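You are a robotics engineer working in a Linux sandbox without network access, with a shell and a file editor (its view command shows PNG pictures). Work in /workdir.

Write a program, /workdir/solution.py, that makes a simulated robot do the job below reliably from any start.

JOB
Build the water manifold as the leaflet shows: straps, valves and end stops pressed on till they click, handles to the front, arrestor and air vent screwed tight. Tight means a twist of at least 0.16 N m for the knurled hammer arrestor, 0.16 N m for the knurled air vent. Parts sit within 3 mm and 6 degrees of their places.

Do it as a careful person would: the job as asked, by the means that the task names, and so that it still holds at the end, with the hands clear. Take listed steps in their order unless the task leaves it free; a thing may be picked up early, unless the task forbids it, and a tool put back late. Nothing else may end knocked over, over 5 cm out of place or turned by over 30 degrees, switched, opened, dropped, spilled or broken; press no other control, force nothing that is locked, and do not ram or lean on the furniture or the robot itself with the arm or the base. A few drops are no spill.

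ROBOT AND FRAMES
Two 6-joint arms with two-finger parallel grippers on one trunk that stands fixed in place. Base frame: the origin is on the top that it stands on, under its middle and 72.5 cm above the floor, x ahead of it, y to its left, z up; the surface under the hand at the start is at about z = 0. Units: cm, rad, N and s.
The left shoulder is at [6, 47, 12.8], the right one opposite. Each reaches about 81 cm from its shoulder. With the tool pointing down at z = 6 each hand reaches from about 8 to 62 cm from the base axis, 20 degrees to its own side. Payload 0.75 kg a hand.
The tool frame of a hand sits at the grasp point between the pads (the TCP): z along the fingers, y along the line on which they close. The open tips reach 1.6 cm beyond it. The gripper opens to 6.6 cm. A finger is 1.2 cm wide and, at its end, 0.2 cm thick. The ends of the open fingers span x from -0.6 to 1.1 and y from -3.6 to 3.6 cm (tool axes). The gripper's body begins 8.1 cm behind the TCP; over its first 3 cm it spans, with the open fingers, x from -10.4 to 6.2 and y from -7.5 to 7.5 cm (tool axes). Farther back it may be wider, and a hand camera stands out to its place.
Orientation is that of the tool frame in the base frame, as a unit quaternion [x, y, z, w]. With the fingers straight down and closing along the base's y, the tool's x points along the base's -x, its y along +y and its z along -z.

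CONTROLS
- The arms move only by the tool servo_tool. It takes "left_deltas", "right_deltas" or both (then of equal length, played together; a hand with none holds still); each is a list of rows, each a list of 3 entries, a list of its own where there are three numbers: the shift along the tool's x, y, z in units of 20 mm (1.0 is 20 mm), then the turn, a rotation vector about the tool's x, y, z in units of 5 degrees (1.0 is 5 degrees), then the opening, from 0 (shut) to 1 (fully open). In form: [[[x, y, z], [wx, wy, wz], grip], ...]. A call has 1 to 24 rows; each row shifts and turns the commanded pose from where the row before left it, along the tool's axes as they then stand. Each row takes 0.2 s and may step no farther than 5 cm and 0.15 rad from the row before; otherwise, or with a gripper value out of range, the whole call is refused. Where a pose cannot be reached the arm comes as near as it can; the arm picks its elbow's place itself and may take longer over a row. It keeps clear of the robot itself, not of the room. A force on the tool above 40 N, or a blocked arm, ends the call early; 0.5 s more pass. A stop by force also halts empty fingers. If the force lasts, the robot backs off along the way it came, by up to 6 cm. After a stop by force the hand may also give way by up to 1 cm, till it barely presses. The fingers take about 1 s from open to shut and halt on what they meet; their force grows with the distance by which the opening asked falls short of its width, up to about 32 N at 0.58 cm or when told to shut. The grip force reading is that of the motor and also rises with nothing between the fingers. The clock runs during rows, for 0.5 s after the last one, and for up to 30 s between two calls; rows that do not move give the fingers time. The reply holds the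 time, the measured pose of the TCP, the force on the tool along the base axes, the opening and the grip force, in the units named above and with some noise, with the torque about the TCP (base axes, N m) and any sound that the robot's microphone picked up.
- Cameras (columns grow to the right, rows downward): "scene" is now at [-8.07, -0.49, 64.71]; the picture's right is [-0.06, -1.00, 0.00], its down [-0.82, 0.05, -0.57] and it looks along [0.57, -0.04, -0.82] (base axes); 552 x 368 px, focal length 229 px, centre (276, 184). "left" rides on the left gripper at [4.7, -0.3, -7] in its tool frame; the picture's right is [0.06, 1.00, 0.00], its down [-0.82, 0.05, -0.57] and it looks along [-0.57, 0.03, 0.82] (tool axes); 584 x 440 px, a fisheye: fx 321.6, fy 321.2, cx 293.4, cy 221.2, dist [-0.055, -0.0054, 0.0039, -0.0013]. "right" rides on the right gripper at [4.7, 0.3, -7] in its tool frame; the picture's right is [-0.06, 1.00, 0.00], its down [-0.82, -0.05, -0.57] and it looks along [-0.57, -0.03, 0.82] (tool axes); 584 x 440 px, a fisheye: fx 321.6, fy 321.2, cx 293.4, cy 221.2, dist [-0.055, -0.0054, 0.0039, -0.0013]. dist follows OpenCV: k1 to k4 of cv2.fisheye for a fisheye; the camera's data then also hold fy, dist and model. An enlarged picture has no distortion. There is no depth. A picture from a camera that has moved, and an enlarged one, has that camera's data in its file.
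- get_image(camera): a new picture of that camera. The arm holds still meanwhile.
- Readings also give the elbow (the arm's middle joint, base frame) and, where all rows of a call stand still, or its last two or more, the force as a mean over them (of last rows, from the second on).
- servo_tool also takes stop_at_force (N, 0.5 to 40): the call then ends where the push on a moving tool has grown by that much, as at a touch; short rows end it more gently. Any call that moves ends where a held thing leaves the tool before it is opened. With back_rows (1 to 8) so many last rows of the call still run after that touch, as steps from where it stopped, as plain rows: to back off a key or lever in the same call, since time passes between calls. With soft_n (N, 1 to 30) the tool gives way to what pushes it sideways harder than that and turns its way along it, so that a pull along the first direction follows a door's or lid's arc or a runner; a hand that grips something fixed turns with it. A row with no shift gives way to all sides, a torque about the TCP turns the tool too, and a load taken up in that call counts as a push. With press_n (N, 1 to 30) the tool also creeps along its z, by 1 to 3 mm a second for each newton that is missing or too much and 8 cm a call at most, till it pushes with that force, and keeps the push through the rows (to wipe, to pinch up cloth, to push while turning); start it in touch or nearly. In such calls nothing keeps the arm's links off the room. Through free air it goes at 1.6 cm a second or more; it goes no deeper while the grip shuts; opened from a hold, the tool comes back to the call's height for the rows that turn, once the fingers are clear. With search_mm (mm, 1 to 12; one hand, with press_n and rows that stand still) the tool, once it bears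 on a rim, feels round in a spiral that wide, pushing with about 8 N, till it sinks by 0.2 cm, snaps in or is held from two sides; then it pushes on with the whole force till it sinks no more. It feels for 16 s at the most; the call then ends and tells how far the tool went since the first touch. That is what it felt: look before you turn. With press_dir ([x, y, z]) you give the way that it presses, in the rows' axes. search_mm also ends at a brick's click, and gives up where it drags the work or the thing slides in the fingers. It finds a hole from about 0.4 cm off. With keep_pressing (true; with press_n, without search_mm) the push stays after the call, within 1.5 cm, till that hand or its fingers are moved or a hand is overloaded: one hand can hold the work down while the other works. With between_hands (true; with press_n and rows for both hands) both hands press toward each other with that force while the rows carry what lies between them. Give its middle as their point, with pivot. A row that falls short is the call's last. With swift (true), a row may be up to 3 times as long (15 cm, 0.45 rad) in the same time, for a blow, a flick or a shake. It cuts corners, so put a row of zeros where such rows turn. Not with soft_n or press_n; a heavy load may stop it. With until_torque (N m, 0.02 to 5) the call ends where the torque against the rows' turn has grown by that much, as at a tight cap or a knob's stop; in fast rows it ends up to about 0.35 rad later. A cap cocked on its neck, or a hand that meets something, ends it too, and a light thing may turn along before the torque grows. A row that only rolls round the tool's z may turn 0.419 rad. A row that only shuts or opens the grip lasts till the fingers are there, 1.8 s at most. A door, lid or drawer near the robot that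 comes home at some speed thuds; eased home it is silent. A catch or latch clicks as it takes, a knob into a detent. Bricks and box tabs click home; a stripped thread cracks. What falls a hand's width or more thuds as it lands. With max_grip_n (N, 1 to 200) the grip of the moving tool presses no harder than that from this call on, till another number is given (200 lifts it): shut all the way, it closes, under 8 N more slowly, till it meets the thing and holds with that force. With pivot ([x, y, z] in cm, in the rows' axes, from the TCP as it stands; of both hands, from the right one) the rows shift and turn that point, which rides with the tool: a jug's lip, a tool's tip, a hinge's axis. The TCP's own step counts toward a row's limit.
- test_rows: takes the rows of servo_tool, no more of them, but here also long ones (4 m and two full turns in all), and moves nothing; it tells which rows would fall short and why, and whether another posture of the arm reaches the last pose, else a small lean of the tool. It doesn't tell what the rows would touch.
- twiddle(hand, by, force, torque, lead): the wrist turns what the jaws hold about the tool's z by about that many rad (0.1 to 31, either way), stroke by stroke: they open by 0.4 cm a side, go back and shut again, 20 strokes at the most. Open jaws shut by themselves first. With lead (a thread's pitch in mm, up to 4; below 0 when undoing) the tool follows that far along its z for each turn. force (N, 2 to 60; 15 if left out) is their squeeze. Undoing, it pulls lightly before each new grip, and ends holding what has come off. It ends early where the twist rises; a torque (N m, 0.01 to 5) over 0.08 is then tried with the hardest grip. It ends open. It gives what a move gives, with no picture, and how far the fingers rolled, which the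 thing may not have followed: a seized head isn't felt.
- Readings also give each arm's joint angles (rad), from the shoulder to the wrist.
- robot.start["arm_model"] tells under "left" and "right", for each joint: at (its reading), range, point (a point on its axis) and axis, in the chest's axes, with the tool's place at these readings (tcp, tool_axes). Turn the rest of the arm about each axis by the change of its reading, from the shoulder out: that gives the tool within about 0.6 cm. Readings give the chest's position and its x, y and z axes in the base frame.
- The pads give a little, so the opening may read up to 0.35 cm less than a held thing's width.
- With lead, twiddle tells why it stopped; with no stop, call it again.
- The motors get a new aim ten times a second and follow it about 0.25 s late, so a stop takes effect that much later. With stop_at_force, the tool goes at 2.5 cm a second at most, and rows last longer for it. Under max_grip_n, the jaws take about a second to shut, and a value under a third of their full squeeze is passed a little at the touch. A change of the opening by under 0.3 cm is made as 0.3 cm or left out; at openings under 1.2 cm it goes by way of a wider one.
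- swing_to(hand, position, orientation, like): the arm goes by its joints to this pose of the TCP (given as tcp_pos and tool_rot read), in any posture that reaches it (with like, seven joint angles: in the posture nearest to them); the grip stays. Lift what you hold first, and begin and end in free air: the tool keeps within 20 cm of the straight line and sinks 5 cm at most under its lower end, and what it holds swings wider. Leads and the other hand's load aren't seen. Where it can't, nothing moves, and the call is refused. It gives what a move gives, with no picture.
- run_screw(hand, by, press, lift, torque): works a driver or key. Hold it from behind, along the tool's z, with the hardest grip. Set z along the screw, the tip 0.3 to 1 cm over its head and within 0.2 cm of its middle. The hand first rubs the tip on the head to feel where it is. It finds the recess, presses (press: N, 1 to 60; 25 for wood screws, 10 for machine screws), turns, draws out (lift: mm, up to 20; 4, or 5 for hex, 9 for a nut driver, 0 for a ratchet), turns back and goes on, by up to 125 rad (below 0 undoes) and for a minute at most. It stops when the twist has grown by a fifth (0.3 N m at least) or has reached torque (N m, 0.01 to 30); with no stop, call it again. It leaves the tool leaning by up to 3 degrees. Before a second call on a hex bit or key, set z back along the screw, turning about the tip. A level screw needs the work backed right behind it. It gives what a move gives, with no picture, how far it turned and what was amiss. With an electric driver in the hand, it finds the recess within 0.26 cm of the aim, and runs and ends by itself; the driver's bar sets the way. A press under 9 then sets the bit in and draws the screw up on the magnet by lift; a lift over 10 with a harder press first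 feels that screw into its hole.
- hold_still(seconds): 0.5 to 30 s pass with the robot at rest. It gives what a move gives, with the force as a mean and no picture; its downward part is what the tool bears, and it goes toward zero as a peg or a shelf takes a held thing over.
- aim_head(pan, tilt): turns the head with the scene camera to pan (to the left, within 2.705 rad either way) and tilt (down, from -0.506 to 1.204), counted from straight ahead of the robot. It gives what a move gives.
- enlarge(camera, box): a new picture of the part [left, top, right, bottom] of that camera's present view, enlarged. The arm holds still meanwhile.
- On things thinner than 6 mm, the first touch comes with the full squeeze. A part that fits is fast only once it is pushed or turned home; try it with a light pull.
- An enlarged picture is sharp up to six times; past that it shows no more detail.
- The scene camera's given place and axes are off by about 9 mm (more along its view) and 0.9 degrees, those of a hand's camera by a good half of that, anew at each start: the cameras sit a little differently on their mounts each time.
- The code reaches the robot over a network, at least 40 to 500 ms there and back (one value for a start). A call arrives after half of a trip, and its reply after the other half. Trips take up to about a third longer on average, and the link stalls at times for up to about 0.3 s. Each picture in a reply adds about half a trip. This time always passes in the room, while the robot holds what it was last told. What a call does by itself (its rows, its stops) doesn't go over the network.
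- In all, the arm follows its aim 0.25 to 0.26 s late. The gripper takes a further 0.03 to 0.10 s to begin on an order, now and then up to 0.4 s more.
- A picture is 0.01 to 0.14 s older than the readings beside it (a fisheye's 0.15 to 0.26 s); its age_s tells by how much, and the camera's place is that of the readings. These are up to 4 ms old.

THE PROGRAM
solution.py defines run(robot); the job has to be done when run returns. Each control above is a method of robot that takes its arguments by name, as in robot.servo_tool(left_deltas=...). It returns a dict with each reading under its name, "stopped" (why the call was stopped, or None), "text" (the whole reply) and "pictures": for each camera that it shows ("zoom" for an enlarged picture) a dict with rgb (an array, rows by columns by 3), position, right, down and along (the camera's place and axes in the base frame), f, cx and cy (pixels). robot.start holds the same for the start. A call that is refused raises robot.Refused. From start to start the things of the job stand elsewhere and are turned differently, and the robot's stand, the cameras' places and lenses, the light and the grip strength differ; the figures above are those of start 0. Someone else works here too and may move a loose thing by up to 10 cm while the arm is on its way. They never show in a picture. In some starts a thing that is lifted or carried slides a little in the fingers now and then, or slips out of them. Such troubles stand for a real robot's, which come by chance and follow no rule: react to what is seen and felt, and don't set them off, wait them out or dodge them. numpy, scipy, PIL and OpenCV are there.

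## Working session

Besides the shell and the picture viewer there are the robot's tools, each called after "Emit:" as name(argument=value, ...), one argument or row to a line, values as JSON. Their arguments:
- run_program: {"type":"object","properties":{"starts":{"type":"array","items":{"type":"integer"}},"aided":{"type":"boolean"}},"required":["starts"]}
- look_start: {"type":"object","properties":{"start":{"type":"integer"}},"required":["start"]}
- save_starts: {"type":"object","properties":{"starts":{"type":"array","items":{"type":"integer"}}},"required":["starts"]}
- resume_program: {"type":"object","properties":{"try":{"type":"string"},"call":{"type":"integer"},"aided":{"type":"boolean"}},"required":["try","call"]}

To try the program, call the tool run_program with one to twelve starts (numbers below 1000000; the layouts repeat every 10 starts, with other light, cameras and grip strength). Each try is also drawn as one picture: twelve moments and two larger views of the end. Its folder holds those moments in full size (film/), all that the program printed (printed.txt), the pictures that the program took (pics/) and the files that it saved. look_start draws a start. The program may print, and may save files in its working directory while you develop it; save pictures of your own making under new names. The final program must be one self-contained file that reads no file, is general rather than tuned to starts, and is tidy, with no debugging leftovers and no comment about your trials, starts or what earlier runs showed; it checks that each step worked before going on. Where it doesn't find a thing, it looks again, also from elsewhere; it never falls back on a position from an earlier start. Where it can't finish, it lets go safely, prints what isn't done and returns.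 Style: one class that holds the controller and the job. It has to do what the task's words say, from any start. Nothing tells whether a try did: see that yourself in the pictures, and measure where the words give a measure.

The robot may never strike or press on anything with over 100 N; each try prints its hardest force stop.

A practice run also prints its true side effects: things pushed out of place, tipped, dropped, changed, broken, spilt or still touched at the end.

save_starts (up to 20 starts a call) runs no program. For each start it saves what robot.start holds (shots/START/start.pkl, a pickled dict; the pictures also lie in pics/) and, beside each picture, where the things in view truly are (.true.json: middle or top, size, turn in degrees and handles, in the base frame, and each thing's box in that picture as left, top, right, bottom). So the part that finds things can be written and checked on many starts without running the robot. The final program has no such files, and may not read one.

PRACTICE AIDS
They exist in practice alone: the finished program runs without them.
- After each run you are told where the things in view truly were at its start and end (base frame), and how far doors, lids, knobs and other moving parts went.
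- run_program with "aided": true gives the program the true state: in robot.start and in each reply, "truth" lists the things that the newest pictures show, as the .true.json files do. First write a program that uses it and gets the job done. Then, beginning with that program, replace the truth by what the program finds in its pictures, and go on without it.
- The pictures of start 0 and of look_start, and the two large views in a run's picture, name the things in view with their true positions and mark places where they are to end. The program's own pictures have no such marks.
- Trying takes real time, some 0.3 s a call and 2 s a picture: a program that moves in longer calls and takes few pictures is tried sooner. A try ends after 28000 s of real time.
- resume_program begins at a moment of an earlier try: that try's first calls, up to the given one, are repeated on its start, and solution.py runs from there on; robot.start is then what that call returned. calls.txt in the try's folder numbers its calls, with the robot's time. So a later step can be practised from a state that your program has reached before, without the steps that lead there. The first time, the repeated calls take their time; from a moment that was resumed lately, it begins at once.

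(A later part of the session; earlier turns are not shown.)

View /tmp/a.png

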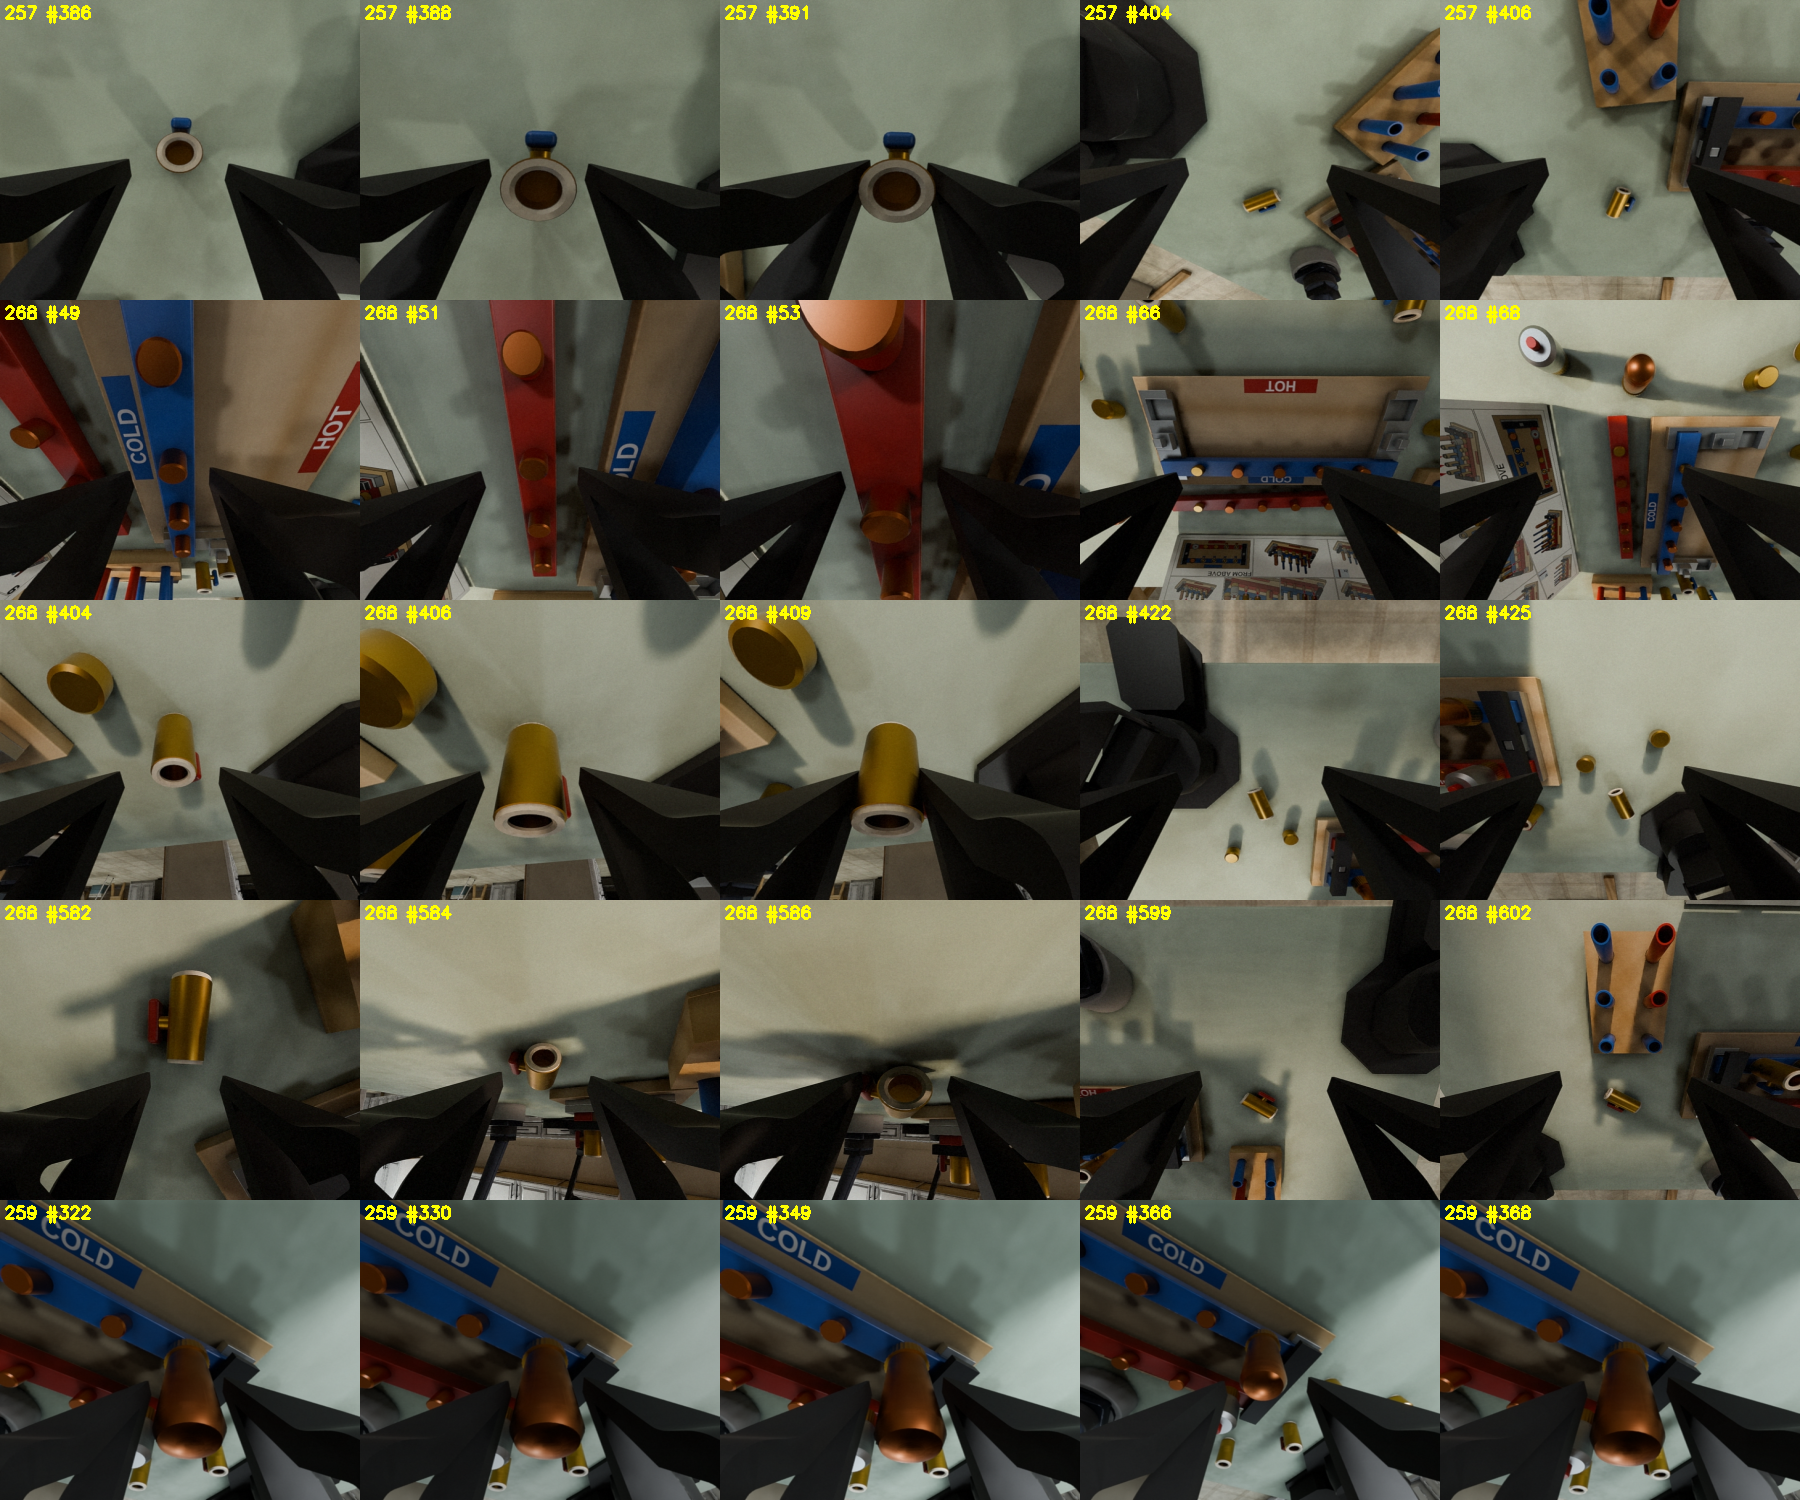

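```bash
cd /workdir && for d in runs/046_*; do echo "== $d"; head -20 $d/printed.txt; done; python3 -m py_compile solution.py && echo compiles
```

```text
== runs/046_start257
blue valve: the arm was stopped on its way
The manifold is built.
== runs/046_start259
strap: the strap is not where it was thought to be
arrestor: the fingers have slid off the arrestor
arrestor: the fingers have slid off the arrestor
arrestor: the fingers have slid off the arrestor
The manifold is built.
== runs/046_start260
The manifold is built.
== runs/046_start261
end stop: the end stop is not home
The manifold is built.
== runs/046_start262
The manifold is built.
== runs/046_start263
The manifold is built.
== runs/046_start264
The manifold is built.
== runs/046_start265
The manifold is built.
== runs/046_start266
end stop: the end stop is not home
end stop: the end stop is not home
end stop: the end stop is not home
end stop: the end stop is not home
The manifold is built.
== runs/046_start267
The manifold is built.
== runs/046_start268
red bar: the arm was stopped on its way
red valve: the arm was stopped on its way
red valve: the red valve is not home
red valve: the red valve is not home
red valve: the arm was stopped on its way
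end stop: the end stop is not home
The manifold is built.
== runs/046_start269
strap: the strap is not where it was thought to be
The manifold is built.
compiles
```

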